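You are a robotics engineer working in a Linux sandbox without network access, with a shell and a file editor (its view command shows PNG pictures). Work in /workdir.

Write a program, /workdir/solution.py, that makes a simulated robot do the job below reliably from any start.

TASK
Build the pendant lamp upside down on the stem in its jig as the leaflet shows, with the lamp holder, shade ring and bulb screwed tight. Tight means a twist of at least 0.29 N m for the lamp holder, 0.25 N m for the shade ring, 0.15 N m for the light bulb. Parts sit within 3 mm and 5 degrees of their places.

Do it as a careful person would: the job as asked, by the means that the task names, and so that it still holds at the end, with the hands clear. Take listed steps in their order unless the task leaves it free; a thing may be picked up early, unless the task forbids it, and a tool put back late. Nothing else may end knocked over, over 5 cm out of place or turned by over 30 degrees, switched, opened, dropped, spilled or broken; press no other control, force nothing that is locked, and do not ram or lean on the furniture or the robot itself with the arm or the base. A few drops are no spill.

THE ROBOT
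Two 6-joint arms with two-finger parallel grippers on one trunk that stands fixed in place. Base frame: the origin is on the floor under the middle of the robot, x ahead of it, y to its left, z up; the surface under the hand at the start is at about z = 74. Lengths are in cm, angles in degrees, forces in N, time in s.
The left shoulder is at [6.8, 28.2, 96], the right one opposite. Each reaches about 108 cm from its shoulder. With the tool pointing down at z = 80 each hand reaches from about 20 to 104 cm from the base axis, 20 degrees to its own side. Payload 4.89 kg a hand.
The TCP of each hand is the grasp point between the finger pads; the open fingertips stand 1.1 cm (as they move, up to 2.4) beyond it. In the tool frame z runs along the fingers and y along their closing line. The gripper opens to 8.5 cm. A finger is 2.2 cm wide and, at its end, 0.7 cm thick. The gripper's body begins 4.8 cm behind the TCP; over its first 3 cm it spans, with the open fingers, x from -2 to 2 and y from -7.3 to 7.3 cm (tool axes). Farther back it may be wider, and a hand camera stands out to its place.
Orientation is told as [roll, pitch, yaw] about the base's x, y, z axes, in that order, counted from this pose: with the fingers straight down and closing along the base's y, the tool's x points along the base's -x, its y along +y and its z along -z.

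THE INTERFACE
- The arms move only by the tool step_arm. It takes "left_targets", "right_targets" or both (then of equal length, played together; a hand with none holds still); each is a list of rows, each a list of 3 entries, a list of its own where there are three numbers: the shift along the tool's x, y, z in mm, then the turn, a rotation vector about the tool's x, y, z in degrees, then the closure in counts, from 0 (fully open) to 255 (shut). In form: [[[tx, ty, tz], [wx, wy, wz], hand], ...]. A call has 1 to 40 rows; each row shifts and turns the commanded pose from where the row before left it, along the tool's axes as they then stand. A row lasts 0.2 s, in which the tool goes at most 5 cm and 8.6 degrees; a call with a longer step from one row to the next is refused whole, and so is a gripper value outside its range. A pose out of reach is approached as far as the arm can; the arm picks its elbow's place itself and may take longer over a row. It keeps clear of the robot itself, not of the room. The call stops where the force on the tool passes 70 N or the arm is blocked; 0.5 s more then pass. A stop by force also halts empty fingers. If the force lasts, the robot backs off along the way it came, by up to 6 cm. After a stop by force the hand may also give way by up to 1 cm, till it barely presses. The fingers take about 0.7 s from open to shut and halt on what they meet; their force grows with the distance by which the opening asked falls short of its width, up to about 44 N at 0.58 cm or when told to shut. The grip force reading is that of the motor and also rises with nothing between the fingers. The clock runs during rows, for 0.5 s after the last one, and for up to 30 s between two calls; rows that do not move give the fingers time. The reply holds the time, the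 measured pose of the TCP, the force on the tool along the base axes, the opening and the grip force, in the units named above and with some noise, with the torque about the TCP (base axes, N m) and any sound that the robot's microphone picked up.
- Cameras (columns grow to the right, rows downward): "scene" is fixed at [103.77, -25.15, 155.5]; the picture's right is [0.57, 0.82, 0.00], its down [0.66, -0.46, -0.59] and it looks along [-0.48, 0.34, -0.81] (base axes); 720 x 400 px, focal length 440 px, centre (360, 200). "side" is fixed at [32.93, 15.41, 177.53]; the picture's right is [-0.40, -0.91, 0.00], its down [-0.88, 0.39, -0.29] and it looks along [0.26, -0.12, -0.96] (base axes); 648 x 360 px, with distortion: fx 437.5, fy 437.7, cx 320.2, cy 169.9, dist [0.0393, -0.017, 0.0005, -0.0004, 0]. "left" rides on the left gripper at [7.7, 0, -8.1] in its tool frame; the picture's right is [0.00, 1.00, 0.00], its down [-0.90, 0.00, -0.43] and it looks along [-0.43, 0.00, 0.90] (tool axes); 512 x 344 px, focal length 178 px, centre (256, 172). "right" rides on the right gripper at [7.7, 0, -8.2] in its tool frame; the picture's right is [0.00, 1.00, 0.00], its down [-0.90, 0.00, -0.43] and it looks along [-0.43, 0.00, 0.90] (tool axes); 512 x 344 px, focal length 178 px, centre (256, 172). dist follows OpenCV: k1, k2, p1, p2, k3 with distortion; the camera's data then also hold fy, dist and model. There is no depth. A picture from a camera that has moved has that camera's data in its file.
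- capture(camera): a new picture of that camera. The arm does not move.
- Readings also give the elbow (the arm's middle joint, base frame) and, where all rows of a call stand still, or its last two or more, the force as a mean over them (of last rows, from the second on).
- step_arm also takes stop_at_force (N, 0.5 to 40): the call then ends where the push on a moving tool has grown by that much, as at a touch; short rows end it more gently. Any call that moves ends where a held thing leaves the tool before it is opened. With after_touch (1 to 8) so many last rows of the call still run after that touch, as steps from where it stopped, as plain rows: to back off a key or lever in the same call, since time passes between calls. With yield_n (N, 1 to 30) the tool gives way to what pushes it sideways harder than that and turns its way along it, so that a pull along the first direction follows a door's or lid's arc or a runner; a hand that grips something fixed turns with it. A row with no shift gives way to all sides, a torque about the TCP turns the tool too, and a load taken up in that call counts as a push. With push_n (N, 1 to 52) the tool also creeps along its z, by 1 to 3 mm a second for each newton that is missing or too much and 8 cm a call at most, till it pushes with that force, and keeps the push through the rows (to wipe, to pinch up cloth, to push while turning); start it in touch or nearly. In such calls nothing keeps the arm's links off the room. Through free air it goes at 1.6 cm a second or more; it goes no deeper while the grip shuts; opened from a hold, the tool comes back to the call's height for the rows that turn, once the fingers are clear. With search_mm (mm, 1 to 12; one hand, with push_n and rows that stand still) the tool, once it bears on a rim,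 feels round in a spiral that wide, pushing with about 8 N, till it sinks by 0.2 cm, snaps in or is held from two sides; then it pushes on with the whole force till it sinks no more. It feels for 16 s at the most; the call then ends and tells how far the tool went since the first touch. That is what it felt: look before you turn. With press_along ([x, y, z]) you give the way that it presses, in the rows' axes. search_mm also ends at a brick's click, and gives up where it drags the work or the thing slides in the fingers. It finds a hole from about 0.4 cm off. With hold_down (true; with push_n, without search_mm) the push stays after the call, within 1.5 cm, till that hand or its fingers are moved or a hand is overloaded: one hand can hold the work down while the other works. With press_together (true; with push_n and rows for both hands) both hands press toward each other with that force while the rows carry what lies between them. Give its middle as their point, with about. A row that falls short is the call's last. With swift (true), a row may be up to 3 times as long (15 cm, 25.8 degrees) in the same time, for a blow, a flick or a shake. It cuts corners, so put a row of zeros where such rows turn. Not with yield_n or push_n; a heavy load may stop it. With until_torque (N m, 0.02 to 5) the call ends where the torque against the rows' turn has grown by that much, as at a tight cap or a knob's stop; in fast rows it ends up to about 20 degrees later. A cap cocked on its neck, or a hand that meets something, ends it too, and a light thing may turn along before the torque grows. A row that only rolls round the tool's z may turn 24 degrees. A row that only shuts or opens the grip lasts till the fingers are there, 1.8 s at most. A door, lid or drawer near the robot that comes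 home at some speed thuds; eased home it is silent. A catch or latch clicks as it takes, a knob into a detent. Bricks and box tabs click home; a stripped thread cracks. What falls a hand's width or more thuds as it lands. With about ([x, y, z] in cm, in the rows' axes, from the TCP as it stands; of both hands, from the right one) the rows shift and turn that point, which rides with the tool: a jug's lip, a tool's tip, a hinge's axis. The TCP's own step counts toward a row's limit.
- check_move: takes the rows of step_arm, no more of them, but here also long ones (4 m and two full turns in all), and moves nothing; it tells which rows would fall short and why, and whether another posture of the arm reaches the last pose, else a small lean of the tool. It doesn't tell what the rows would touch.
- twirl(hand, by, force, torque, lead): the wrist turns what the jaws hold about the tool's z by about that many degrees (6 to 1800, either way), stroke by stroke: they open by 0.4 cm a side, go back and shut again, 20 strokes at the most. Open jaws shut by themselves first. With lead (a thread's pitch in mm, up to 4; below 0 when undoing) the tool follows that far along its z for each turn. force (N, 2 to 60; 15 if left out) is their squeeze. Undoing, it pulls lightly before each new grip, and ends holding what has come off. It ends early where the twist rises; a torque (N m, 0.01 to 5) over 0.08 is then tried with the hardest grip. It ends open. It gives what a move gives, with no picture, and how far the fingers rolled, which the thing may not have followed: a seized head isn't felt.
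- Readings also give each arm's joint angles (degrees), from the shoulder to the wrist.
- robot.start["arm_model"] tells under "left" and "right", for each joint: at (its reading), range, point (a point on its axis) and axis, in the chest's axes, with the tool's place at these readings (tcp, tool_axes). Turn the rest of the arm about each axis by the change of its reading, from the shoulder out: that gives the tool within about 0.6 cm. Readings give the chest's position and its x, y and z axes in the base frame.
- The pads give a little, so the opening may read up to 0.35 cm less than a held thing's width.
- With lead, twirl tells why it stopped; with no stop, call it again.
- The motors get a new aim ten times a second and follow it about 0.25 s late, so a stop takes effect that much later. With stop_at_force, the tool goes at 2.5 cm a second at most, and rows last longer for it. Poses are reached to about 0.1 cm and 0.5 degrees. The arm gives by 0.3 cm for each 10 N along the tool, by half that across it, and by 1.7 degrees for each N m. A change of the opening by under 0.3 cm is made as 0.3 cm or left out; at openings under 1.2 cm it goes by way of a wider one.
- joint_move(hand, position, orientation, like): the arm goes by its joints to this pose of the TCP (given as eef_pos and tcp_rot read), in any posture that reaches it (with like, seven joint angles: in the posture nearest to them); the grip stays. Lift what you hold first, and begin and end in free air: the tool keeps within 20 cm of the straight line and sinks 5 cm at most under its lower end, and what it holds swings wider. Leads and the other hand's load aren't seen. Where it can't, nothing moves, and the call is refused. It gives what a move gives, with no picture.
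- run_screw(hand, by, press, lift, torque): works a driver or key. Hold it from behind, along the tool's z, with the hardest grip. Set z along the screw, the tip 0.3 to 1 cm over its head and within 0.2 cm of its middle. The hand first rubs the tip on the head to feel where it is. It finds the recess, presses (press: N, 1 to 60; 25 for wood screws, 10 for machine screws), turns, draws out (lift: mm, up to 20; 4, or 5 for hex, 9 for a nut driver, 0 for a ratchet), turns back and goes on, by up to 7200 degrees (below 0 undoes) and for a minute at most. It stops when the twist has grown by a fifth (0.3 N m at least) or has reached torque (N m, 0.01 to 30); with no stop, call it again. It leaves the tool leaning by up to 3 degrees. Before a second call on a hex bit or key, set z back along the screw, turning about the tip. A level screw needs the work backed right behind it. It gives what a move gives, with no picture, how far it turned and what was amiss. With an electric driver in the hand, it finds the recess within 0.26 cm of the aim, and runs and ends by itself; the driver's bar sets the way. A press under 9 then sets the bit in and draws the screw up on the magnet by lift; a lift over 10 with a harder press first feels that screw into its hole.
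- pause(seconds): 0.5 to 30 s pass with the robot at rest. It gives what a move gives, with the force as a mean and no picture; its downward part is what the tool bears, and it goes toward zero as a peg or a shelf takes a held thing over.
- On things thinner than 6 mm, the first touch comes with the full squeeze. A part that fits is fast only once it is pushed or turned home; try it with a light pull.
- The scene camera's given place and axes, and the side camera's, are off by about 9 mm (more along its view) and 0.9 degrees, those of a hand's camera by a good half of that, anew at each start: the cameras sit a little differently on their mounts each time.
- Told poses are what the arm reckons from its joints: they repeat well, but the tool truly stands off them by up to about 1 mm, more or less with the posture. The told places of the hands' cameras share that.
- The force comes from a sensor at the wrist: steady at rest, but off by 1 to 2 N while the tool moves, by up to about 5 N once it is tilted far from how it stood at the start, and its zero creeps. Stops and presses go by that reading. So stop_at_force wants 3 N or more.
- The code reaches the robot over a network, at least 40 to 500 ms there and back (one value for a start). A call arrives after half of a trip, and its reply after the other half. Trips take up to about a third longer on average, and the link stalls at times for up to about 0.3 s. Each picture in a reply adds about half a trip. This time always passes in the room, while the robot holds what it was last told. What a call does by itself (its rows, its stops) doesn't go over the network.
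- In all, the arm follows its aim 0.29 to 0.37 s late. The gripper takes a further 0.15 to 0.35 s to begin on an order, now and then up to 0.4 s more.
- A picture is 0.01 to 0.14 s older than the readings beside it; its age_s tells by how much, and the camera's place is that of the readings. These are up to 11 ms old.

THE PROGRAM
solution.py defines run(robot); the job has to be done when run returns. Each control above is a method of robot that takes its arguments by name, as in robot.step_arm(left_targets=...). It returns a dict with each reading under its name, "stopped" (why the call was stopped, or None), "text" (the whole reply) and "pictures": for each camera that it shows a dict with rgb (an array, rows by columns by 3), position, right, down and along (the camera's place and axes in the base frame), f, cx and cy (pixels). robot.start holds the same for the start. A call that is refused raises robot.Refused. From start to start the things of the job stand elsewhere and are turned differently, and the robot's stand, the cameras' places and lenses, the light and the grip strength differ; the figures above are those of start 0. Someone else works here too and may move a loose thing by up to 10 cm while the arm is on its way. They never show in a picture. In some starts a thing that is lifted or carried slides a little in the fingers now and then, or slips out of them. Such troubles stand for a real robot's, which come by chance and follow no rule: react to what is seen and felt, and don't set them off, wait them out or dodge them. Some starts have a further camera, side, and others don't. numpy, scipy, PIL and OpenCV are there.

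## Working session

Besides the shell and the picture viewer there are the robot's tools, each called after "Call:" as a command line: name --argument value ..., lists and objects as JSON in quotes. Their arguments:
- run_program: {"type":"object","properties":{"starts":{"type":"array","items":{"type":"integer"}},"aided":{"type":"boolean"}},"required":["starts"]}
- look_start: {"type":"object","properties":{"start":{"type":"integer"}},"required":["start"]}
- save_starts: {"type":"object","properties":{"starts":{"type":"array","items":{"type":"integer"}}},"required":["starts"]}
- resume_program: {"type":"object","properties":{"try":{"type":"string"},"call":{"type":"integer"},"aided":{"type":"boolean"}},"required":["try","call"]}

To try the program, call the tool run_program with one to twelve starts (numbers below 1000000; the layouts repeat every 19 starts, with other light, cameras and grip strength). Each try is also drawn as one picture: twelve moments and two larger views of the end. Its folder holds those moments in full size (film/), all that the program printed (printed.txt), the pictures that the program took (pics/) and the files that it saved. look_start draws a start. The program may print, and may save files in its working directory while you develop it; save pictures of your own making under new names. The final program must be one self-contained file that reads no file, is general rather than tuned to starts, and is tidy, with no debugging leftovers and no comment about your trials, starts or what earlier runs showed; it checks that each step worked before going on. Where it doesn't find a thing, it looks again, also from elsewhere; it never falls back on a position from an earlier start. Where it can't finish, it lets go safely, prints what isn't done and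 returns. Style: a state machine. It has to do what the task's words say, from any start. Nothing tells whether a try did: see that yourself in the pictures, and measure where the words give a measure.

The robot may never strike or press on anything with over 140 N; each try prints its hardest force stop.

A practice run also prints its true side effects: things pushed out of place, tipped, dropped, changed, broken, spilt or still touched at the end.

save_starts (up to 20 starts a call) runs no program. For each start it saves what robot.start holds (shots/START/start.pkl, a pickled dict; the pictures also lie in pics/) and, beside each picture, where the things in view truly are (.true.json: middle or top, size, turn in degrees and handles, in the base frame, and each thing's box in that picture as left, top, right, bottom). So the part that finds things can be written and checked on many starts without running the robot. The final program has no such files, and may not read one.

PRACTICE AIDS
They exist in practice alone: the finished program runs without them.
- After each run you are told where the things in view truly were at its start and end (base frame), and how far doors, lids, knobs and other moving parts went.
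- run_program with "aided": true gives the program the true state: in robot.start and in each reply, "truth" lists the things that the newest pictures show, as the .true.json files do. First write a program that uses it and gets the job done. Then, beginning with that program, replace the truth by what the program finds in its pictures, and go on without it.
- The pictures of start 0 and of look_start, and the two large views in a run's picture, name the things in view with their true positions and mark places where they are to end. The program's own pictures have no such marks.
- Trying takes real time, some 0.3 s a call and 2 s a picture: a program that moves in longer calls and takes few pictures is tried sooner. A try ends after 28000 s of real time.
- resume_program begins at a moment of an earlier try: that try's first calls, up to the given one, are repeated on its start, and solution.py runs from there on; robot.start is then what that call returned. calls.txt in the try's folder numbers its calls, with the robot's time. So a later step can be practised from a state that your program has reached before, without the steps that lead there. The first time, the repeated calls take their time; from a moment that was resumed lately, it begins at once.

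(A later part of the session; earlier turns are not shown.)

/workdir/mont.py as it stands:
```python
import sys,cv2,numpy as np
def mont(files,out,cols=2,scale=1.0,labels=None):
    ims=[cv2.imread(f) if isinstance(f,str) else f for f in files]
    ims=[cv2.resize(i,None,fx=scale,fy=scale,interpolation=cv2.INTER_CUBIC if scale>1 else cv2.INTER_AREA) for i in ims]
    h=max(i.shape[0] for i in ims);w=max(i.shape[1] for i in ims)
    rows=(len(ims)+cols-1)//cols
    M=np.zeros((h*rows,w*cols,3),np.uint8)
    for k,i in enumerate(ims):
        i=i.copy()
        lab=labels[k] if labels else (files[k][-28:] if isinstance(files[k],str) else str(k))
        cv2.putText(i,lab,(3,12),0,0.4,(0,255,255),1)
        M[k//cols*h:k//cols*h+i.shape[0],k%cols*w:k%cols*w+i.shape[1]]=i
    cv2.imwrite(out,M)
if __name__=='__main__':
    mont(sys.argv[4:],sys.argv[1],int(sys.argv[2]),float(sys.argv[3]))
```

```bash
cd /workdir && cat dev/debug.py dev/lg.py build.sh && wc runs/019_start*/log.txt && cut -c1-220 runs/019_start39/log.txt | grep -v "^  *call" | head -150
```

```text
# ---- development logging and fault injection (not part of the program)
import pickle as _pickle, traceback as _tb, time as _time, builtins as _bi
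np.set_printoptions(suppress=True, precision=2, linewidth=200)
_INJECT = __INJECT__
_LOG = []; _ST = dict(n=0, t=0, truth=[], state='', dropped={}); _TXT = []; _FINDS = []
def _p(*a): _TXT.append(' '.join(map(str, a)))
def print(*a):
    _p('>>>', *a)
    if 'in its place.' not in str(a[0]): _bi.print(*(str(x)[:90] for x in a))
class _Robot:
    def __init__(s, r):
        s._r = r; s.start = r.start; s.Refused = r.Refused
        s.rng = np.random.default_rng(int(r.start['pictures']['left']['rgb'][:50].sum()) + _INJECT.get('seed', 0))
    def inject(s, kw):
        J = _ST['job']; h = J.hand; key = h.side + '_targets'
        if not (_ST.get('carry') and h.load and key in kw and len(kw[key]) > 6): return None
        name = h.load.shape.name
        if _ST['dropped'].get(J.done, 0) >= _INJECT.get('times', 1) or _ST['state'] not in _INJECT.get('states', ('mount',)): return None
        if s.rng.random() > _INJECT.get(name, 0): return None
        rows = kw[key]; n = len(rows); k = max(2, min(n - 1, n - int(s.rng.uniform(*_INJECT.get('before', (2, 9))))))
        _ST['dropped'][J.done] = _ST['dropped'].get(J.done, 0) + 1
        wide = max(0, int(255 * (1 - (h.gap + 1.0) / 8.5)))
        s._r.step_arm(**{key: rows[:k] + [[[0, 0, 0], [0, 0, 0], wide]] * 2})
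        r = dict(s._r.step_arm(**{key: [[[0, 0, 0], [0, 0, 0], wide]]})); r['stopped'] = 'stopped: the held thing left the tool (injected)'
        _ST['n'] += 1; _p('   INJECTED DROP of', name, 'at', h.held.middle, '->', r[h.side + '_eef_pos'], 'row', k, 'of', n)
        return r
    def __getattr__(s, k):
        f = getattr(s._r, k)
        def call(**kw):
            _ST['n'] += 1; r = (k == 'step_arm' and _INJECT and s.inject(kw)) or f(**kw); _ST['t'] = r.get('time_s', _ST['t']); _ST['truth'] = r.get('truth', [])
            if k == 'check_move' and 'short' in r['text']: _p('      check:', r['text'][:110])
            if k in ('step_arm', 'pause'):
                h = next((a[:-8] for a in kw if a.endswith('_targets')), _ST.get('h', 'left')); _ST['h'] = h
                opt = {a: b for a, b in kw.items() if not a.endswith('_targets') and a != 'press_along'}
                extra = [l[:260] for l in r['text'].split('\n') if not l.startswith(('left_', 'right_', 'chest', 'time_s', 'left joints', 'right joints')) and 'as much as was asked' not in l and 'grew by the amount' not in l]
                _p('   #%d %.0fs %s n%d %s %s %s F%s T%s g%.2f/%.0f %s %s' % (_ST['n'], _ST['t'], h[0], len(kw.get(h + '_targets', [])), opt or '', r[h + '_eef_pos'], r[h + '_tcp_rot'], r[h + '_ft_force'], r[h + '_ft_torque'], r[h + '_finger_gap'], r[h + '_finger_force'], 'STOP' if r['stopped'] else '', ' | '.join(extra)))
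            return r
        return call
def _fmt(b): return 'None' if b is None else '%s mid %s axis %s tilt %.1f m%.2f' % (b.shape.name, b.middle, b.pose.axis, b.tilt, b.match)
def _true(b):
    if b is None: return ''
    c = [t for t in _ST['truth'] if t['name'].split()[-1] == b.shape.name.split()[-1]]
    if not c: return ''
    t = min(c, key=lambda t: norm(np.array(t['centre']) - b.middle)); return ' ERR %s truetilt %s' % (b.middle - t['centre'], t['tilt'])
def _wrap(cls, name, after, before=None):
    f = getattr(cls, name)
    def g(self, *a, **k):
        if before: before(self, *a, **k)
        r = f(self, *a, **k); after(self, r, *a, **k); return r
    setattr(cls, name, g)
def _pack(b): return (b.shape.name, b.pose.p, b.pose.R)
def _looked(hand, v):
    J = _ST['job']; v.index = len(_LOG); B = J.bench
    _LOG.append(dict(n=_ST['n'], state=_ST['state'], side=hand.side, png=cv2.imencode('.png', v.rgb.astype(np.uint8))[1], f=v.f, tool=(v.tool.p, v.tool.R), gap=hand.gap, mount=(hand.mount.p, hand.mount.R), truth=_ST['truth'], done=J.done,
                     load=hand.load and _pack(hand.load), table=B.table, jig=hand.jig and (hand.jig.p, hand.jig.R),
                     bodies=dict(fixtures=[_pack(b) for b in (B.jig, B.stand, B.rails) if b], loose=[_pack(b) for b in B.loose], built=[_pack(b) for b in B.built])))
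    _p('   LOOK %d' % (len(_LOG) - 1))
_wrap(Hand, 'look', _looked)
_wrap(Job, 'travel', lambda J, r, h, g: _ST.update(carry=False), lambda J, h, g: _ST.update(carry=True))
_wrap(Job, 'weigh_up_load', lambda J, r: _p('   LOAD', J.hand.load.middle, 'moved', J.hand.load.middle - _ST['load'].middle, '%.1f' % angle(J.hand.load.pose.axis, _ST['load'].pose.axis), _true(J.hand.held)), lambda J: _ST.update(load=J.hand.load))
_wrap(Job, 'realign', lambda J, r, v: _p('   REALIGN', _fmt(J.part), _true(J.part), 'grasp', r and '%.1f' % r.cost))
_wrap(Job, 'let_go', lambda J, r, b: None, lambda J, b: _p('   LETGO height %.2f seat %.2f' % (J.height(), J.step.seat)))
_wrap(Job, 'track_down', lambda J, r, s: _p('   TRACKED', _fmt(r), _true(r)))
_find_near, _stray, _borne = find_near, stray_colour, borne_out
def find_near(views, shape, spot, others, guesses=()):
    t0 = _time.process_time(); r = _find_near(views, shape, spot, others, guesses)
    _FINDS.append(dict(views=[v.index for v in views], over=[v.index for v in _ST['job'].views], shape=shape.name, spot=spot, others=[_pack(b) for b in others], guesses=[_pack(b) for b in guesses], found=r and _pack(r)))
    _p('   NEAR', len(_FINDS) - 1, spot, _fmt(r), _true(r), 'cpu %.1f' % (_time.process_time() - t0)); return r
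def stray_colour(views, shape, others, table):
    r = _stray(views, shape, others, table); _p('   STRAY', shape.name, *r); return r
def borne_out(views, body, others):
    r = _borne(views, body, others); f = settle(views, body, others, TIGHT)
    if not r or _ST['state'] == 'inspect': _p('   BORNE', r, len(views), _fmt(f), 'moved', f.middle - body.middle, _true(body))
    return r
def _state(name):
    f = getattr(Job, name)
    def g(J):
        _ST['state'] = name; _ST['job'] = J; _ST['carry'] = False; t0 = _time.process_time()
        _p('== %s (call %d, %.0fs, step %d)' % (name, _ST['n'], _ST['t'], J.done))
        r = f(J)
        if name == 'calibrate':
            for h in J.hands: _p('   jig', h.side, h.jig.p, 'mount', MOUNT.local(h.mount.p))
            for b in J.bench.others(): _p('   found', _fmt(b))
        if name == 'choose' and r is State.PICK:
            G = J.grasp; _p('   ERRAND', J.hand.side, _fmt(J.part), J.destination.name, 'yaw %.0f lean %.0f slant %.0f width %.1f open %.1f cost %.2f/%.2f' % (yaw_of(G.tool), angle(G.tool.axis, -Z), slant(G.hold.load), G.hold.width, G.opening, G.hold.cost, G.cost))
        if _time.process_time() - t0 > 3: _p('   cpu %.1f' % (_time.process_time() - t0))
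        return r
    setattr(Job, name, g)
for _s in State:
    if _s is not State.DONE: _state(_s.name.lower())
_run = run
def run(robot):
    try: _run(_Robot(robot))
    except Exception: _p(_tb.format_exc()); _bi.print(_tb.format_exc()[-600:])
    finally: _pickle.dump((_LOG, _FINDS), open('log.pkl', 'wb')); open('log.txt', 'w').write('\n'.join(_TXT) + '\n')
"""Helpers for the debug logs."""
import pickle,glob,sys,types,numpy as np,cv2
sys.path.insert(0,'/workdir')
from mont import mont
np.set_printoptions(suppress=True,precision=2,linewidth=200)
for f in sorted(glob.glob('/workdir/src/[a-f]_*.py')): exec(compile(open(f).read(),f,'exec'))
SH={s.name:s for s in (SPACER,CUP,HOLDER,WASHER,SHADE,RING,BULB,JIG,STAND,RAILS)}
_L={}
def both(run,st):
    if (run,st) not in _L:
        _L.clear(); d=pickle.load(open('/workdir/runs/%03d_start%d/log.pkl'%(run,st),'rb')); _L[run,st]=d if isinstance(d,tuple) else (d,[])
    return _L[run,st]
def log(run,st): return both(run,st)[0]
def view(e,mount=None):
    h=types.SimpleNamespace(measured=Pose(*e['tool']),gap=e['gap'],mount=Pose(*(mount or e['mount'])),side=e['side'])
    A=e['tool'][1]@MOUNT.R
    return View(dict(f=e['f'],cx=256,cy=172,right=A[:,0],down=A[:,1],along=A[:,2],rgb=e['rgb'] if 'rgb' in e else cv2.imdecode(e['png'],1)),h)
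def unpack(t): return t and Body(SH[t[0]],Pose(t[1],t[2]))
def bodies(e,k): return [Body(SH[n],Pose(p,R)) for n,p,R in e['bodies'][k]]
def held(e): n,p,R=e['load']; return Body(SH[n],Pose(*e['tool'])@Pose(p,R))
def true(e,b):
    c=[t for t in e['truth'] if t['name'].split()[-1]==b.shape.name.split()[-1]]
    return min(c,key=lambda t:norm(np.array(t['centre'])-b.middle)) if c else None
def crop(v,b,others=(),z=4,half=None,marks=True,img=None,at=None):
    c=v.pixels(b.middle if at is None else at); half=half or int(1.15*b.shape.reach*v.f/norm(b.middle-v.camera.p))+4
    z=400/(2*half); M=np.array([[z,0,200-z*c[0]],[0,z,200-z*c[1]]])
    im=cv2.warpAffine((v.rgb if img is None else np.dstack([img*255]*3)).astype(np.uint8),M,(400,400),flags=cv2.INTER_CUBIC)
    if marks:
        l=outline(v,b,others)
        for uv,r in zip(l.uv,l.rim): cv2.circle(im,tuple(np.round((M[:,:2]@uv+M[:,2])*16).astype(int)),16,(255,0,255) if r else (0,255,255),-1,cv2.LINE_AA,4)
    return np.ascontiguousarray(im[...,::-1])
#!/bin/bash
# build.sh [debug [injection dict]]
cd /workdir; cat src/[a-f]_*.py > solution.py
[ "$1" = debug ] && sed "s/__INJECT__/${2:-dict()}/" dev/debug.py >> solution.py
python3 -c "import solution" && wc -l solution.py
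  1190  16238  99759 runs/019_start39/log.txt
   644  11415  64974 runs/019_start42/log.txt
  1834  27653 164733 total
== calibrate (call 0, 0s, step 0)
   #1 2s r n9  [51.9, -46.03, 108.07] [0.1, -0.1, 0.1] F[0.7, 0.0, 0.4] T[-0.02, 0.13, -0.03] g8.51/0  
   #2 4s l n5  [62.08, 11.99, 107.99] [0.0, 0.0, 0.0] F[-0.3, 0.0, 0.3] T[0.01, -0.05, 0.01] g8.51/0  
   #3 5s l n1  [62.06, 11.99, 108.0] [0.0, 0.0, 0.0] F[-0.5, 0.1, 0.4] T[-0.01, -0.07, 0.01] g8.51/0  
   LOOK 0
   #5 8s l n10  [62.0, 35.98, 108.05] [0.0, 0.0, 0.1] F[-0.2, -0.4, 0.2] T[0.07, -0.02, 0.01] g8.51/0  
   #6 9s l n1  [62.01, 35.98, 108.05] [0.0, 0.0, 0.0] F[0.0, -0.3, 0.0] T[0.05, 0.0, 0.01] g8.51/0  
   LOOK 1
   #8 12s l n7  [51.99, 45.99, 107.96] [0.0, 0.0, 0.0] F[-0.2, -0.5, 0.1] T[0.1, -0.03, 0.0] g8.51/0  
   #9 14s r n7  [61.93, -36.03, 108.03] [0.1, 0.0, 0.1] F[0.7, 0.1, 0.4] T[-0.01, 0.11, -0.02] g8.51/0  
   #10 15s r n1  [61.93, -36.04, 108.03] [0.1, 0.0, 0.0] F[0.5, -0.1, 0.1] T[0.01, 0.09, -0.03] g8.51/0  
   LOOK 2
   #12 18s r n10  [62.0, -12.0, 108.05] [0.1, 0.0, 0.1] F[1.0, -0.1, 0.4] T[0.01, 0.17, -0.01] g8.51/0  
   #13 19s r n1  [62.0, -12.03, 108.06] [0.1, -0.1, 0.1] F[1.2, -0.1, 0.2] T[0.0, 0.19, -0.01] g8.51/0  
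   LOOK 3
   #15 23s r n9  [60.55, -4.76, 86.95] [0.1, -0.1, 0.0] F[1.1, 0.2, 0.6] T[-0.04, 0.16, -0.02] g8.51/0  
   #16 25s r n2  [60.55, -4.76, 86.95] [0.1, -0.1, 0.1] F[1.0, 0.4, 0.8] T[-0.07, 0.17, -0.01] g8.51/0  
   LOOK 4
   #18 28s r n14  [60.27, 1.84, 86.93] [0.2, -22.1, -75.3] F[0.8, -0.6, 0.5] T[0.1, 0.11, -0.04] g8.51/0  
   LOOK 5
   #20 31s r n6  [62.23, -5.85, 86.01] [0.1, 12.1, -75.1] F[0.6, 0.8, 0.3] T[-0.13, 0.11, 0.02] g8.51/0  
   LOOK 6
   #22 34s r n13  [63.42, -4.81, 86.89] [-0.3, 14.9, -0.2] F[0.0, -0.3, 0.5] T[0.05, -0.03, -0.04] g8.51/0  
   LOOK 7
   #24 38s r n13  [62.27, -3.69, 86.02] [-0.2, 12.1, 74.9] F[0.5, 0.2, 1.1] T[0.02, 0.06, -0.04] g8.51/0  
   LOOK 8
   #26 40s r n6  [60.16, -11.38, 86.96] [0.1, -22.2, 74.9] F[0.1, 1.2, -0.8] T[-0.16, 0.05, -0.01] g8.51/0  
   LOOK 9
   #28 46s r n20  [51.82, -46.01, 108.04] [-0.2, 0.0, 0.0] F[0.5, 0.4, 0.0] T[-0.06, 0.08, -0.02] g8.51/0  
   #29 47s r n2  [52.03, -46.07, 107.94] [-0.2, 0.0, 0.0] F[-0.2, 0.3, 0.6] T[-0.05, 0.0, -0.01] g8.51/0  
   #30 52s l n21  [60.52, -4.71, 86.91] [0.0, 0.0, 0.1] F[-0.2, 0.1, 0.7] T[0.0, -0.02, 0.01] g8.51/0  
   #31 53s l n2  [60.51, -4.72, 86.91] [0.0, 0.0, 0.1] F[-0.4, 0.1, 0.4] T[0.0, -0.05, 0.01] g8.51/0  
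   LOOK 10
   #33 57s l n14  [60.13, 1.9, 86.92] [0.0, -22.0, -75.3] F[0.5, 0.1, 0.5] T[0.01, 0.08, -0.04] g8.51/0  
   LOOK 11
   #35 59s l n6  [62.13, -5.86, 85.93] [0.1, 12.1, -75.2] F[-0.4, 0.0, 0.4] T[0.0, -0.07, -0.02] g8.51/0  
   LOOK 12
   #37 63s l n13  [63.36, -4.71, 86.88] [0.3, 15.0, 0.1] F[-0.3, 0.1, -0.2] T[-0.02, -0.04, 0.0] g8.51/0  
   LOOK 13
   #39 66s l n13  [62.13, -3.59, 86.0] [-0.3, 11.9, 74.9] F[0.3, 0.4, 0.0] T[-0.05, 0.04, -0.02] g8.51/0  
   LOOK 14
   #41 69s l n6  [60.08, -11.37, 86.99] [0.0, -22.2, 75.0] F[-0.4, -0.2, 0.7] T[0.0, -0.06, -0.01] g8.51/0  
   LOOK 15
   jig left [61.98 -4.98 73.99] mount [-0.    0.04 -0.33]
   jig right [62.03 -4.98 74.01] mount [ 0.36 -0.33  0.2 ]
   found jig mid [62.01 -4.98 77.77] axis [ 0. -0.  1.] tilt 0.0 m1.00
   found bulb stand mid [ 62.38 -35.09  74.87] axis [ 0. -0.  1.] tilt 0.0 m0.78
   found rails mid [ 51.35 -28.57  74.4 ] axis [ 0. -0.  1.] tilt 0.0 m0.78
   found shade mid [66.23 29.75 75.79] axis [0. 0. 1.] tilt 0.0 m0.73
   found lamp holder mid [49.7   5.12 77.  ] axis [-0. -0.  1.] tilt 0.0 m0.70
   found cup mid [74.8   3.15 74.99] axis [ 0. -0.  1.] tilt 0.0 m0.86
   found shade ring mid [ 70.02 -25.44  74.75] axis [-0.  0.  1.] tilt 0.0 m0.76
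   found washer mid [ 44.94 -32.23  74.2 ] axis [0. 0. 1.] tilt 0.0 m0.88
   found washer mid [ 47.42 -16.76  74.2 ] axis [-0. -0.  1.] tilt 0.0 m0.89
   found spacer mid [ 71.87 -10.6   74.9 ] axis [0. 0. 1.] tilt 0.0 m0.83
   found bulb mid [ 60.72 -39.8   75.94] axis [-0.96 -0.21  0.18] tilt 79.7 m0.63
   cpu 14.0
== search (call 42, 69s, step 0)
== choose (call 42, 69s, step 0)
   #43 85s l n23  [52.06, 46.07, 108.01] [-0.1, -0.1, 0.0] F[0.2, -0.1, 0.0] T[0.04, 0.05, 0.0] g8.51/0  
   ERRAND right spacer mid [ 71.87 -10.6   74.9 ] axis [0. 0. 1.] tilt 0.0 m0.83 MOUNT yaw -0 lean 0 slant 0 width 2.4 open 4.6 cost 0.00/0.00
== pick (call 44, 85s, step 0)
   #45 90s r n18  [71.9, -10.6, 85.81] [0.2, 0.0, -0.1] F[0.6, 0.0, 0.8] T[0.0, 0.11, -0.01] g8.51/0  
   #46 91s r n1  [71.91, -10.6, 85.84] [0.2, 0.0, -0.1] F[0.5, -0.1, 0.8] T[0.01, 0.09, -0.01] g8.51/0  
   LOOK 16
   REALIGN spacer mid [ 71.94 -10.46  74.9 ] axis [0. 0. 1.] tilt 0.0 m0.83  ERR [ 0.04  0.04 -0.  ] truetilt 0 grasp 0.0
   #48 92s r n1  [71.9, -10.6, 85.84] [0.2, 0.0, -0.1] F[0.3, -0.2, 0.4] T[0.03, 0.06, 0.0] g4.59/0  
   #49 94s r n5  [72.05, -10.41, 79.82] [0.2, 0.0, -0.1] F[0.8, 0.3, 1.2] T[-0.05, 0.13, -0.01] g4.59/0  
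   #50 95s r n2  [71.92, -10.46, 79.74] [0.2, 0.0, -0.1] F[1.0, 0.1, 0.4] T[-0.02, 0.15, -0.02] g4.62/0  
   LOOK 17
   REALIGN spacer mid [ 71.95 -10.46  74.9 ] axis [0. 0. 1.] tilt 0.0 m0.83  ERR [0.05 0.04 0.  ] truetilt 0 grasp 0.0
   #52 97s r n1  [71.92, -10.47, 79.73] [0.2, 0.0, -0.1] F[0.7, -0.3, 0.5] T[0.03, 0.1, -0.01] g4.62/0  
   #53 98s r n2  [71.86, -10.52, 78.75] [0.2, 0.0, -0.1] F[0.8, 0.4, 1.3] T[-0.06, 0.13, 0.01] g4.59/0  
   #54 100s r n7 {'stop_at_force': 6} [71.9, -10.49, 76.69] [0.2, 0.0, -0.1] F[0.5, 0.3, 0.8] T[-0.05, 0.09, -0.01] g4.59/0  
   #55 102s r n1  [71.9, -10.49, 76.71] [0.2, 0.0, -0.1] F[0.7, 0.4, 0.5] T[-0.09, 0.1, -0.01] g2.26/22  
   #56 103s r n5 {'stop_at_force': 12} [71.91, -10.47, 79.2] [0.2, 0.0, -0.1] F[0.9, 0.2, -1.0] T[-0.03, 0.15, -0.03] g2.26/22  
   LOOK 18
   LOAD [-0.05 -0.01  1.81] moved [-0.  0. -0.] 0.0  ERR [ 0.16 -0.07 -0.01] truetilt 0
== mount (call 57, 103s, step 0)
   #59 108s r n14  [62.03, -4.95, 86.24] [0.2, 0.0, -0.1] F[1.1, 0.3, -0.1] T[-0.04, 0.18, -0.01] g2.26/22  
   LOOK 19
   LOAD [-0.05 -0.01  1.81] moved [0. 0. 0.] 0.0  ERR [ 0.18 -0.05  0.03] truetilt 0
   #62 110s r n2  [62.03, -4.96, 86.23] [0.2, 0.0, -0.1] F[1.0, 0.4, -0.2] T[-0.07, 0.16, -0.03] g2.26/22  
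   #63 111s r n3  [62.01, -4.98, 84.7] [0.2, 0.0, -0.1] F[0.8, 0.0, 0.4] T[0.0, 0.13, -0.02] g2.26/22  
   #64 117s r n28 {'stop_at_force': 4} [62.09, -4.96, 81.31] [0.2, 0.0, -0.1] F[0.8, -0.1, 1.0] T[0.02, 0.13, -0.01] g2.26/22 STOP 
   LETGO height 4.59 seat 4.60
   #65 118s r n1  [62.08, -4.96, 81.31] [0.2, 0.0, -0.1] F[0.7, -0.3, 0.8] T[0.04, 0.11, 0.0] g3.55/0  
   #66 120s r n7  [61.99, -4.99, 90.28] [0.2, 0.0, -0.1] F[1.0, -0.6, 0.5] T[0.09, 0.16, -0.01] g3.55/0  
== inspect (call 66, 120s, step 0)
   #67 122s r n1  [61.99, -4.98, 90.26] [0.2, 0.0, -0.1] F[0.8, -0.6, 0.1] T[0.08, 0.14, -0.01] g8.51/0  
   LOOK 20
   BORNE True 1 spacer mid [62.04 -4.94 79.5 ] axis [-0.  0.  1.] tilt 0.0 m0.79 moved [-0.02  0.05 -0.01]  ERR [ 0.06 -0.08  0.01] truetilt 0
>>> The spacer is in its place.
== choose (call 68, 122s, step 1)
   #69 127s r n18  [51.91, -46.01, 108.01] [0.0, 0.0, -0.1] F[0.5, 0.1, 0.0] T[-0.03, 0.1, -0.02] g8.51/0  
   ERRAND left cup mid [74.8   3.15 74.99] axis [ 0. -0.  1.] tilt 0.0 m0.86 MOUNT yaw 0 lean 0 slant 0 width 5.8 open 8.0 cost 0.00/0.00
== pick (call 70, 127s, step 1)
   #71 132s l n21  [74.83, 3.1, 85.56] [-0.1, -0.1, 0.0] F[0.0, 0.1, 0.1] T[-0.01, 0.0, 0.0] g8.51/0  
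   #72 133s l n1  [74.84, 3.11, 85.58] [-0.2, -0.1, 0.0] F[-0.1, -0.1, 0.1] T[0.01, -0.02, 0.0] g8.51/0  
   LOOK 21
   REALIGN cup mid [74.8  3.3 75. ] axis [-0.  0.  1.] tilt 0.0 m0.86  ERR [-0.  0. -0.] truetilt 0 grasp 0.0
   #74 135s l n1  [74.84, 3.11, 85.58] [-0.1, -0.1, 0.0] F[0.0, 0.1, 0.2] T[-0.01, 0.0, 0.0] g8.03/0  
   #75 137s l n4  [74.87, 3.23, 79.54] [-0.1, -0.1, 0.0] F[0.1, 0.1, 0.2] T[0.0, 0.0, 0.01] g8.03/0  
   LOOK 22
   REALIGN cup mid [74.8  3.3 75. ] axis [-0.  0.  1.] tilt 0.0 m0.86  ERR [ 5.8 -3.2 -0. ] truetilt 0 grasp 0.0
   #77 138s l n1  [74.88, 3.24, 79.56] [-0.2, -0.1, 0.0] F[0.2, -0.1, 0.4] T[0.01, 0.03, 0.01] g8.03/0  
   #78 139s l n2  [74.89, 3.25, 78.57] [-0.1, -0.1, 0.0] F[0.0, -0.2, 0.4] T[0.03, 0.0, 0.02] g8.03/0  
   #79 141s l n7 {'stop_at_force': 6} [74.89, 3.23, 76.47] [-0.1, -0.1, 0.0] F[-0.2, 0.0, 0.7] T[0.0, -0.04, 0.02] g8.03/0  
   #80 144s l n1  [74.89, 3.23, 76.49] [-0.2, -0.1, 0.0] F[-0.2, 0.1, 0.7] T[0.0, -0.03, 0.02] g0.00/17  
   #81 145s l n1  [74.89, 3.23, 76.49] [-0.2, -0.1, 0.0] F[-0.1, 0.1, 0.6] T[-0.01, -0.02, 0.02] g8.03/0  
>>> PICK: the fingers did not close on the cup
== recover (call 81, 145s, step 1)
   #82 148s l n8  [74.88, 3.23, 85.57] [-0.2, -0.1, 0.0] F[0.1, -0.1, 0.4] T[0.0, 0.02, 0.0] g8.03/0  
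== survey (call 82, 148s, step 1)
   #83 151s l n14  [54.0, 11.95, 108.03] [-0.1, 0.0, -24.8] F[0.1, -0.2, 0.1] T[0.03, 0.01, -0.01] g7.99/0  
   #84 152s l n1  [54.01, 11.95, 108.02] [-0.2, 0.1, -24.8] F[0.0, -0.2, 0.1] T[0.03, -0.01, 0.0] g8.51/0  
   LOOK 23
   #86 155s l n10  [54.04, 36.04, 108.0] [-0.2, 0.1, -24.8] F[-0.2, 0.0, 0.1] T[0.02, -0.03, 0.0] g8.51/0  
   #87 156s l n1  [54.04, 36.02, 108.0] [-0.1, 0.1, -24.8] F[-0.2, -0.3, 0.3] T[0.06, -0.03, 0.01] g8.51/0  
   LOOK 24
   #89 159s l n7  [52.03, 46.07, 108.01] [-0.2, -0.1, 0.0] F[-0.4, -0.1, 0.3] T[0.02, -0.05, 0.0] g8.51/0  
   #90 161s r n7  [53.92, -35.94, 107.98] [-0.2, -0.1, 24.9] F[0.8, -0.2, 0.4] T[0.03, 0.14, -0.02] g8.51/0  
   #91 162s r n1  [53.92, -35.95, 107.99] [-0.1, -0.1, 24.8] F[1.0, -0.3, 0.2] T[0.03, 0.15, -0.02] g8.51/0  
   LOOK 25
   #93 165s r n10  [53.92, -11.95, 107.9] [-0.1, -0.1, 24.8] F[0.5, -0.6, 0.5] T[0.09, 0.1, -0.01] g8.51/0  
   #94 166s r n1  [53.92, -11.98, 107.91] [-0.1, -0.1, 24.8] F[0.3, -0.4, 0.7] T[0.05, 0.07, -0.01] g8.51/0  
   LOOK 26
== search (call 95, 166s, step 1)
   STRAY cup [68.48  6.23 75.62] [67.    5.53 78.9 ]
   #96 171s r n12  [51.93, -46.0, 108.0] [0.0, 0.1, 0.1] F[0.8, -0.1, 0.7] T[0.03, 0.14, -0.01] g8.51/0  
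   #98 177s l n21  [68.55, 8.55, 84.45] [0.1, -12.0, -89.9] F[0.1, 0.2, 0.0] T[-0.01, 0.01, 0.0] g8.51/0  
   #99 178s l n1  [68.55, 8.56, 84.47] [0.1, -11.9, -89.9] F[0.1, -0.2, 0.0] T[0.03, 0.03, 0.0] g8.51/0  
   LOOK 27
   #102 183s l n23  [66.14, 6.19, 84.41] [-0.3, -12.1, 0.3] F[0.1, 0.3, 0.4] T[-0.02, 0.04, -0.01] g8.51/0  
   #103 184s l n1  [66.15, 6.19, 84.45] [-0.3, -12.2, 0.3] F[0.2, 0.1, 0.7] T[0.0, 0.06, 0.0] g8.51/0  
   LOOK 28
   #106 190s l n23  [68.59, 3.73, 84.45] [0.1, -12.0, 89.9] F[-0.6, -0.2, 0.4] T[0.02, -0.08, 0.0] g8.51/0  
   #107 191s l n2  [68.43, 3.85, 84.4] [0.1, -12.0, 89.9] F[-0.6, -0.4, 0.4] T[0.06, -0.09, -0.01] g8.51/0  
   #108 192s l n1  [68.42, 3.85, 84.38] [0.1, -12.0, 89.9] F[-0.4, -0.2, 0.4] T[0.03, -0.07, 0.0] g8.51/0  
   LOOK 29
   NEAR 0 [68.48  6.23 75.62] cup mid [69.01  6.53 74.96] axis [-0.  0.  1.] tilt 0.2 m0.88  ERR [ 0.01  0.03 -0.04] truetilt 0 cpu 5.3
   TRACKED cup mid [69.    6.54 74.98] axis [-0. -0.  1.] tilt 0.0 m0.89  ERR [-0.    0.04 -0.02] truetilt 0
   cpu 7.2
== choose (call 109, 192s, step 1)
   ERRAND left cup mid [69.    6.54 74.98] axis [-0. -0.  1.] tilt 0.0 m0.89 MOUNT yaw 10 lean 0 slant 0 width 5.8 open 8.0 cost 0.00/0.10
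== pick (call 110, 192s, step 1)
   #111 203s l n21  [69.0, 6.51, 85.38] [0.0, -0.2, 10.1] F[-0.1, 0.1, 0.5] T[0.0, -0.02, 0.02] g8.51/0  
   #112 204s l n1  [69.0, 6.51, 85.41] [0.0, -0.2, 10.1] F[0.1, -0.1, 0.4] T[0.01, 0.01, 0.02] g8.51/0  
   LOOK 30
   REALIGN cup mid [68.98  6.51 75.  ] axis [-0.  0.  1.] tilt 0.0 m0.89  ERR [-0.02  0.01 -0.  ] truetilt 0 grasp 0.1
```

```bash
cd /workdir && grep -v "^   #\|LOOK" runs/019_start39/log.txt | cut -c1-200 | sed -n '45,190p'
```

```text
   REALIGN cup mid [68.98  6.51 75.  ] axis [-0.  0.  1.] tilt 0.0 m0.89  ERR [-0.02  0.01 -0.  ] truetilt 0 grasp 0.1
   REALIGN cup mid [68.98  6.54 75.  ] axis [-0. -0.  1.] tilt 0.0 m0.89  ERR [-0.02  0.04 -0.  ] truetilt 0 grasp 0.1
   LOAD [-0.04 -0.    1.43] moved [ 0. -0.  0.] 0.0  ERR [ 0.02 -0.06 -0.  ] truetilt 0
== mount (call 122, 216s, step 1)
   LOAD [-0.04  0.    1.43] moved [0. 0. 0.] 0.0  ERR [-0.02 -0.01 -0.03] truetilt 0
   LETGO height 6.43 seat 6.40
== inspect (call 131, 231s, step 1)
   BORNE True 1 cup mid [61.97 -5.   81.4 ] axis [-0.  0.  1.] tilt 0.1 m0.78 moved [-0.01 -0.02  0.02]  ERR [-0.02  0.02 -0.01] truetilt 0
>>> The cup is in its place.
== choose (call 133, 233s, step 2)
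   ERRAND left lamp holder mid [49.7   5.12 77.  ] axis [-0. -0.  1.] tilt 0.0 m0.70 MOUNT yaw -0 lean 0 slant 0 width 3.8 open 6.0 cost 0.00/0.00
== pick (call 134, 233s, step 2)
   REALIGN lamp holder mid [49.67  5.12 77.  ] axis [-0.  0.  1.] tilt 0.0 m0.70  ERR [-0.03  0.02 -0.  ] truetilt 0 grasp 0.0
   REALIGN lamp holder mid [49.68  5.12 77.  ] axis [-0.  0.  1.] tilt 0.0 m0.70  ERR [-0.02  0.02 -0.  ] truetilt 0 grasp 0.0
   LOAD [0.03 0.01 3.05] moved [-0. -0.  0.] 0.1  ERR [-0.   -0.03 -0.01] truetilt 0
== mount (call 146, 249s, step 2)
   LOAD [-0.04  0.02  3.08] moved [-0.07  0.01  0.03] 0.4  ERR [0.01 0.08 0.01] truetilt 0
== screw (call 154, 266s, step 2)
   LETGO height 6.63 seat 6.70
== inspect (call 186, 377s, step 2)
   BORNE True 1 lamp holder mid [61.99 -4.92 83.72] axis [ 0. -0.  1.] tilt 0.2 m0.81 moved [0.01 0.06 0.04]  ERR [-0.02  0.02 -0.01] truetilt 0
>>> The lamp holder is in its place.
== choose (call 188, 379s, step 3)
   ERRAND right washer mid [ 47.42 -16.76  74.2 ] axis [-0. -0.  1.] tilt 0.0 m0.89 MOUNT yaw -0 lean 0 slant 0 width 5.5 open 7.7 cost 0.00/0.00
== pick (call 191, 385s, step 3)
   REALIGN washer mid [ 47.45 -16.76  74.2 ] axis [-0.  0.  1.] tilt 0.0 m0.89  ERR [ 0.05  0.04 -0.  ] truetilt 0 grasp 0.0
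   REALIGN washer mid [ 47.47 -16.77  74.2 ] axis [-0. -0.  1.] tilt 0.0 m0.89  ERR [0.07 0.03 0.  ] truetilt 0 grasp 0.0
   LOAD [-0.1   0.    1.86] moved [-0.  0. -0.] 0.0  ERR [ 0.07 -0.03 -0.04] truetilt 0
== mount (call 203, 402s, step 3)
   LOAD [-0.1   0.    1.86] moved [0. 0. 0.] 0.1  ERR [ 0.02 -0.04  0.01] truetilt 0
   LETGO height 9.08 seat 9.05
== inspect (call 213, 423s, step 3)
   BORNE True 1 washer mid [61.73 -4.96 83.2 ] axis [-0.01 -0.    1.  ] tilt 0.3 m0.74 moved [-0.31  0.02 -0.05]  ERR [ 0.04 -0.08 -0.04] truetilt 0
>>> The washer is in its place.
== choose (call 215, 425s, step 4)
   ERRAND right bulb mid [ 60.72 -39.8   75.94] axis [-0.96 -0.21  0.18] tilt 79.7 m0.63 STAND yaw 7 lean 41 slant 40 width 4.5 open 6.7 cost 0.64/1.86
== pick (call 216, 425s, step 4)
   REALIGN bulb mid [ 60.65 -39.83  75.94] axis [-0.96 -0.21  0.18] tilt 79.7 m0.63  ERR [-0.15 -0.03  0.04] truetilt 80 grasp 1.7
   REALIGN bulb mid [ 60.65 -39.79  75.94] axis [-0.96 -0.21  0.18] tilt 79.7 m0.63  ERR [-0.15  0.01  0.04] truetilt 80 grasp 1.7
   LOAD [-0.68  0.19  2.82] moved [0.32 0.18 0.53] 22.0  ERR [-0.12  0.23 -0.44] truetilt 80
== stand (call 228, 444s, step 4)
   LOAD [-0.49  0.28  2.85] moved [0.19 0.09 0.03] 5.2  ERR [-0.68  0.22 -0.23] truetilt 22
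   LOAD [-0.28  0.4   2.84] moved [ 0.21  0.12 -0.  ] 7.6  ERR [-0.87  0.32 -0.21] truetilt 27
   LOAD [-0.04  0.53  2.82] moved [ 0.24  0.13 -0.03] 10.9  ERR [-1.05  0.44 -0.33] truetilt 35
   LOAD [-0.75  0.35  2.83] moved [-0.71 -0.18  0.01] 23.6  ERR [-0.28  0.23 -0.42] truetilt 45
   LETGO height -1.23 seat 9.45
== inspect (call 245, 469s, step 4)
   BORNE False 1 bulb mid [ 62.39 -35.1   78.33] axis [-0. -0.  1.] tilt 0.0 m0.12 moved [-0.01 -0.01 -0.  ]  ERR [-1.4   0.01  0.84] truetilt 88
   BORNE False 3 bulb mid [ 62.37 -35.08  78.3 ] axis [-0.  0.  1.] tilt 0.1 m0.08 moved [-0.03  0.01 -0.04]  ERR [-1.4   0.01  0.84] truetilt 88
>>> INSPECT: the bulb is not where it was put
== recover (call 259, 490s, step 4)
== survey (call 259, 490s, step 4)
== search (call 273, 513s, step 4)
   STRAY bulb [ 68.86 -58.85  88.35] [ 63.23 -34.94  78.3 ] [66.44 24.55 77.3 ] [ 73.54 -59.32  87.43] [ 64.08 -59.28  87.51]
   NEAR 1 [ 63.23 -34.94  78.3 ] bulb mid [ 63.83 -35.18  77.47] axis [-0.99  0.14  0.05] tilt 87.0 m0.74  ERR [ 0.03 -0.08 -0.03] truetilt 88 cpu 4.4
   TRACKED bulb mid [ 63.83 -35.18  77.47] axis [-0.99  0.14  0.05] tilt 87.0 m0.74  ERR [ 0.03 -0.08 -0.03] truetilt 88
   cpu 6.2
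== choose (call 286, 537s, step 4)
   ERRAND right bulb mid [ 63.83 -35.18  77.47] axis [-0.99  0.14  0.05] tilt 87.0 m0.74 STAND yaw -8 lean 47 slant 40 width 4.5 open 6.7 cost 1.64/2.61
== pick (call 287, 537s, step 4)
   REALIGN bulb mid [ 64.19 -35.24  77.42] axis [-0.99  0.14  0.03] tilt 88.3 m0.74  ERR [ 0.39 -0.14 -0.08] truetilt 88 grasp 2.9
   REALIGN bulb mid [ 63.85 -35.2   77.5 ] axis [-0.99  0.15  0.05] tilt 87.1 m0.74  ERR [ 0.05 -0.1  -0.  ] truetilt 88 grasp 2.6
   LOAD [-1.47  0.06  2.28] moved [-0.37  0.05 -0.45] 19.7  ERR [-0.04 -0.04  0.64] truetilt 88
== stand (call 299, 563s, step 4)
   LOAD [-1.55  0.1   2.31] moved [-0.08  0.04  0.03] 3.8  ERR [ 0.55 -0.3  -0.24] truetilt 19
>>> STAND: there is no room to put the bulb in its place
== recover (call 302, 568s, step 4)
== put_down (call 302, 568s, step 4)
   LOAD [-1.56  0.1   2.31] moved [-0. -0. -0.] 0.0  ERR [ 0.35 -0.19  0.48] truetilt 57
   LETGO height 2.13 seat 9.45
== survey (call 310, 581s, step 4)
== search (call 323, 601s, step 4)
   STRAY bulb [ 66.79 -43.63  76.64] [ 84.26 -46.9   86.61] [ 85.37 -48.61  81.84] [ 64.97 -41.34  79.53] [ 69.49 -46.43  74.96]
   NEAR 2 [ 66.79 -43.63  76.64] bulb mid [ 67.09 -44.04  75.84] axis [-0.73  0.66  0.18] tilt 79.4 m0.70  ERR [-0.01 -0.04 -0.06] truetilt 80 cpu 4.2
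   TRACKED bulb mid [ 67.07 -44.04  75.91] axis [-0.74  0.65  0.18] tilt 79.7 m0.69  ERR [-0.03 -0.04  0.01] truetilt 80
   cpu 6.2
== choose (call 336, 626s, step 4)
   ERRAND right bulb mid [ 67.07 -44.04  75.91] axis [-0.74  0.65  0.18] tilt 79.7 m0.69 STAND yaw -36 lean 41 slant 40 width 4.5 open 6.7 cost 0.64/1.66
== pick (call 337, 626s, step 4)
   REALIGN bulb mid [ 66.99 -43.9   75.94] axis [-0.74  0.64  0.18] tilt 79.7 m0.69  ERR [-0.11  0.1   0.04] truetilt 80 grasp 1.7
   REALIGN bulb mid [ 66.97 -43.97  75.94] axis [-0.72  0.67  0.18] tilt 79.7 m0.69  ERR [-0.13  0.03  0.04] truetilt 80 grasp 1.7
   LOAD [-1.63  0.01  2.23] moved [-0.6   0.02 -0.1 ] 19.6  ERR [ 0.23 -0.15  0.55] truetilt 80
== stand (call 349, 651s, step 4)
   LOAD [-1.63  0.07  2.05] moved [ 0.    0.06 -0.18] 5.3  ERR [ 0.51 -0.44 -0.33] truetilt 20
>>> STAND: there is no room to put the bulb in its place
== recover (call 352, 656s, step 4)
== put_down (call 352, 656s, step 4)
   LOAD [-1.63  0.07  2.05] moved [ 0. -0.  0.] 0.1  ERR [ 0.39 -0.31  0.55] truetilt 55
   LETGO height 1.04 seat 9.45
== survey (call 360, 670s, step 4)
== search (call 374, 691s, step 4)
   STRAY bulb [ 64.34 -44.33  76.48] [ 84.28 -50.48  83.09] [ 38.5  -27.22  82.82] [ 61.62 -59.8   88.96] [ 62.64 -41.89  78.82] [ 82.03 -48.88  86.6 ]
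   NEAR 3 [ 64.34 -44.33  76.48] bulb mid [ 65.21 -44.77  75.87] axis [-0.82  0.54  0.19] tilt 79.2 m0.75  ERR [ 0.01 -0.07 -0.03] truetilt 80 cpu 4.5
   TRACKED bulb mid [ 65.2  -44.77  75.92] axis [-0.82  0.54  0.18] tilt 79.7 m0.74  ERR [ 0.   -0.07  0.02] truetilt 80
   cpu 6.5
== choose (call 387, 716s, step 4)
   ERRAND right bulb mid [ 65.2  -44.77  75.92] axis [-0.82  0.54  0.18] tilt 79.7 m0.74 STAND yaw -33 lean 40 slant 40 width 4.5 open 6.7 cost 0.64/1.60
== pick (call 388, 716s, step 4)
   REALIGN bulb mid [ 65.08 -44.68  75.94] axis [-0.82  0.54  0.18] tilt 79.7 m0.74  ERR [-0.12  0.02  0.04] truetilt 80 grasp 1.6
   REALIGN bulb mid [ 65.11 -44.7   75.94] axis [-0.82  0.54  0.18] tilt 79.7 m0.74  ERR [-0.09 -0.    0.04] truetilt 80 grasp 1.6
   LOAD [-1.62 -0.16  1.94] moved [-0.52 -0.16 -0.34] 21.5  ERR [-0.07 -0.21  0.66] truetilt 79
== stand (call 400, 742s, step 4)
   LOAD [-1.73 -0.17  1.99] moved [-0.11 -0.01  0.05] 4.6  ERR [ 0.48 -0.51 -0.31] truetilt 22
>>> STAND: there is no room to put the bulb in its place
== recover (call 403, 746s, step 4)
== put_down (call 403, 746s, step 4)
   LOAD [-1.74 -0.17  1.99] moved [-0. -0. -0.] 0.0  ERR [ 0.3  -0.42  0.55] truetilt 54
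   LETGO height 2.91 seat 9.45
== survey (call 411, 758s, step 4)
== search (call 425, 779s, step 4)
   STRAY bulb [ 68.76 -58.86  88.37] [ 66.04 -45.21  76.89] [ 63.44 -58.94  87.99] [66.35 24.58 77.17] [ 73.58 -59.34  87.48] [ 64.91 -42.84  80.3 ]
   NEAR 4 [ 66.04 -45.21  76.89] bulb mid [ 66.54 -45.76  75.86] axis [-0.91  0.37  0.18] tilt 79.6 m0.77  ERR [ 0.04 -0.06 -0.04] truetilt 80 cpu 4.7
   TRACKED bulb mid [ 66.53 -45.77  75.91] axis [-0.91  0.37  0.18] tilt 79.7 m0.77  ERR [ 0.03 -0.07  0.01] truetilt 80
   cpu 6.7
== choose (call 439, 806s, step 4)
   ERRAND right bulb mid [ 66.53 -45.77  75.91] axis [-0.91  0.37  0.18] tilt 79.7 m0.77 STAND yaw -22 lean 40 slant 40 width 4.5 open 6.7 cost 0.64/1.49
== pick (call 440, 806s, step 4)
   REALIGN bulb mid [ 66.39 -45.68  75.94] axis [-0.91  0.37  0.18] tilt 79.7 m0.77  ERR [-0.11  0.02  0.04] truetilt 80 grasp 1.5
>>> PICK: the bulb is no longer where it was
== recover (call 447, 823s, step 4)
== survey (call 448, 826s, step 4)
== search (call 462, 847s, step 4)
   STRAY bulb [ 66.31 -45.63  76.31] [ 84.28 -47.    86.44] [ 85.51 -48.27  81.35] [ 64.17 -43.37  80.19] [ 69.17 -47.41  74.91]
   NEAR 5 [ 66.31 -45.63  76.31] bulb mid [ 66.54 -45.75  75.86] axis [-0.91  0.37  0.18] tilt 79.6 m0.75  ERR [ 0.04 -0.05 -0.04] truetilt 80 cpu 4.9
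   TRACKED bulb mid [ 66.53 -45.75  75.91] axis [-0.91  0.37  0.18] tilt 79.7 m0.76  ERR [ 0.03 -0.05  0.01] truetilt 80
   cpu 6.8
== choose (call 475, 872s, step 4)
   ERRAND right bulb mid [ 66.53 -45.75  75.91] axis [-0.91  0.37  0.18] tilt 79.7 m0.76 STAND yaw -22 lean 40 slant 40 width 4.5 open 6.7 cost 0.64/1.49
== pick (call 476, 872s, step 4)
   REALIGN bulb mid [ 66.41 -45.67  75.94] axis [-0.92  0.36  0.18] tilt 79.7 m0.76  ERR [-0.09  0.03  0.04] truetilt 80 grasp 1.5
>>> PICK: the bulb is no longer where it was
== recover (call 482, 888s, step 4)
== survey (call 483, 891s, step 4)
== search (call 496, 911s, step 4)
   STRAY bulb [ 65.48 -45.43  76.69] [ 84.21 -50.33  82.9 ] [ 38.45 -26.94  82.34] [ 61.51 -59.73  88.98] [ 81.59 -48.63  86.34] [ 68.87 -47.02  75.09]
   NEAR 6 [ 65.48 -45.43  76.69] bulb mid [ 66.53 -45.76  75.87] axis [-0.91  0.37  0.18] tilt 79.7 m0.78  ERR [ 0.03 -0.06 -0.03] truetilt 80 cpu 4.7
   TRACKED bulb mid [ 66.52 -45.76  75.9 ] axis [-0.91  0.37  0.18] tilt 79.7 m0.78  ERR [ 0.02 -0.06 -0.  ] truetilt 80
   cpu 6.7
== choose (call 509, 936s, step 4)
   ERRAND left shade mid [66.23 29.75 75.79] axis [0. 0. 1.] tilt 0.0 m0.73 MOUNT yaw -0 lean 10 slant 10 width 0.5 open 2.7 cost 1.00/1.04
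== pick (call 511, 947s, step 4)
   REALIGN shade mid [66.26 29.83 75.79] axis [0. 0. 1.] tilt 0.0 m0.73  ERR [-0.04  0.03 -0.01] truetilt 0 grasp 1.0
   REALIGN shade mid [66.27 29.83 75.77] axis [0. 0. 1.] tilt 0.1 m0.73  ERR [-0.03  0.03 -0.03] truetilt 0 grasp 1.0
   LOAD [0.4  7.53 4.17] moved [ 0.29 -0.07 -0.05] 0.6  ERR [-0.03 -0.01  0.01] truetilt 0
== mount (call 523, 964s, step 4)
   LOAD [0.53 7.47 4.37] moved [ 0.13 -0.06  0.21] 1.9  ERR [ 0.03  0.06 -0.1 ] truetilt 2
```

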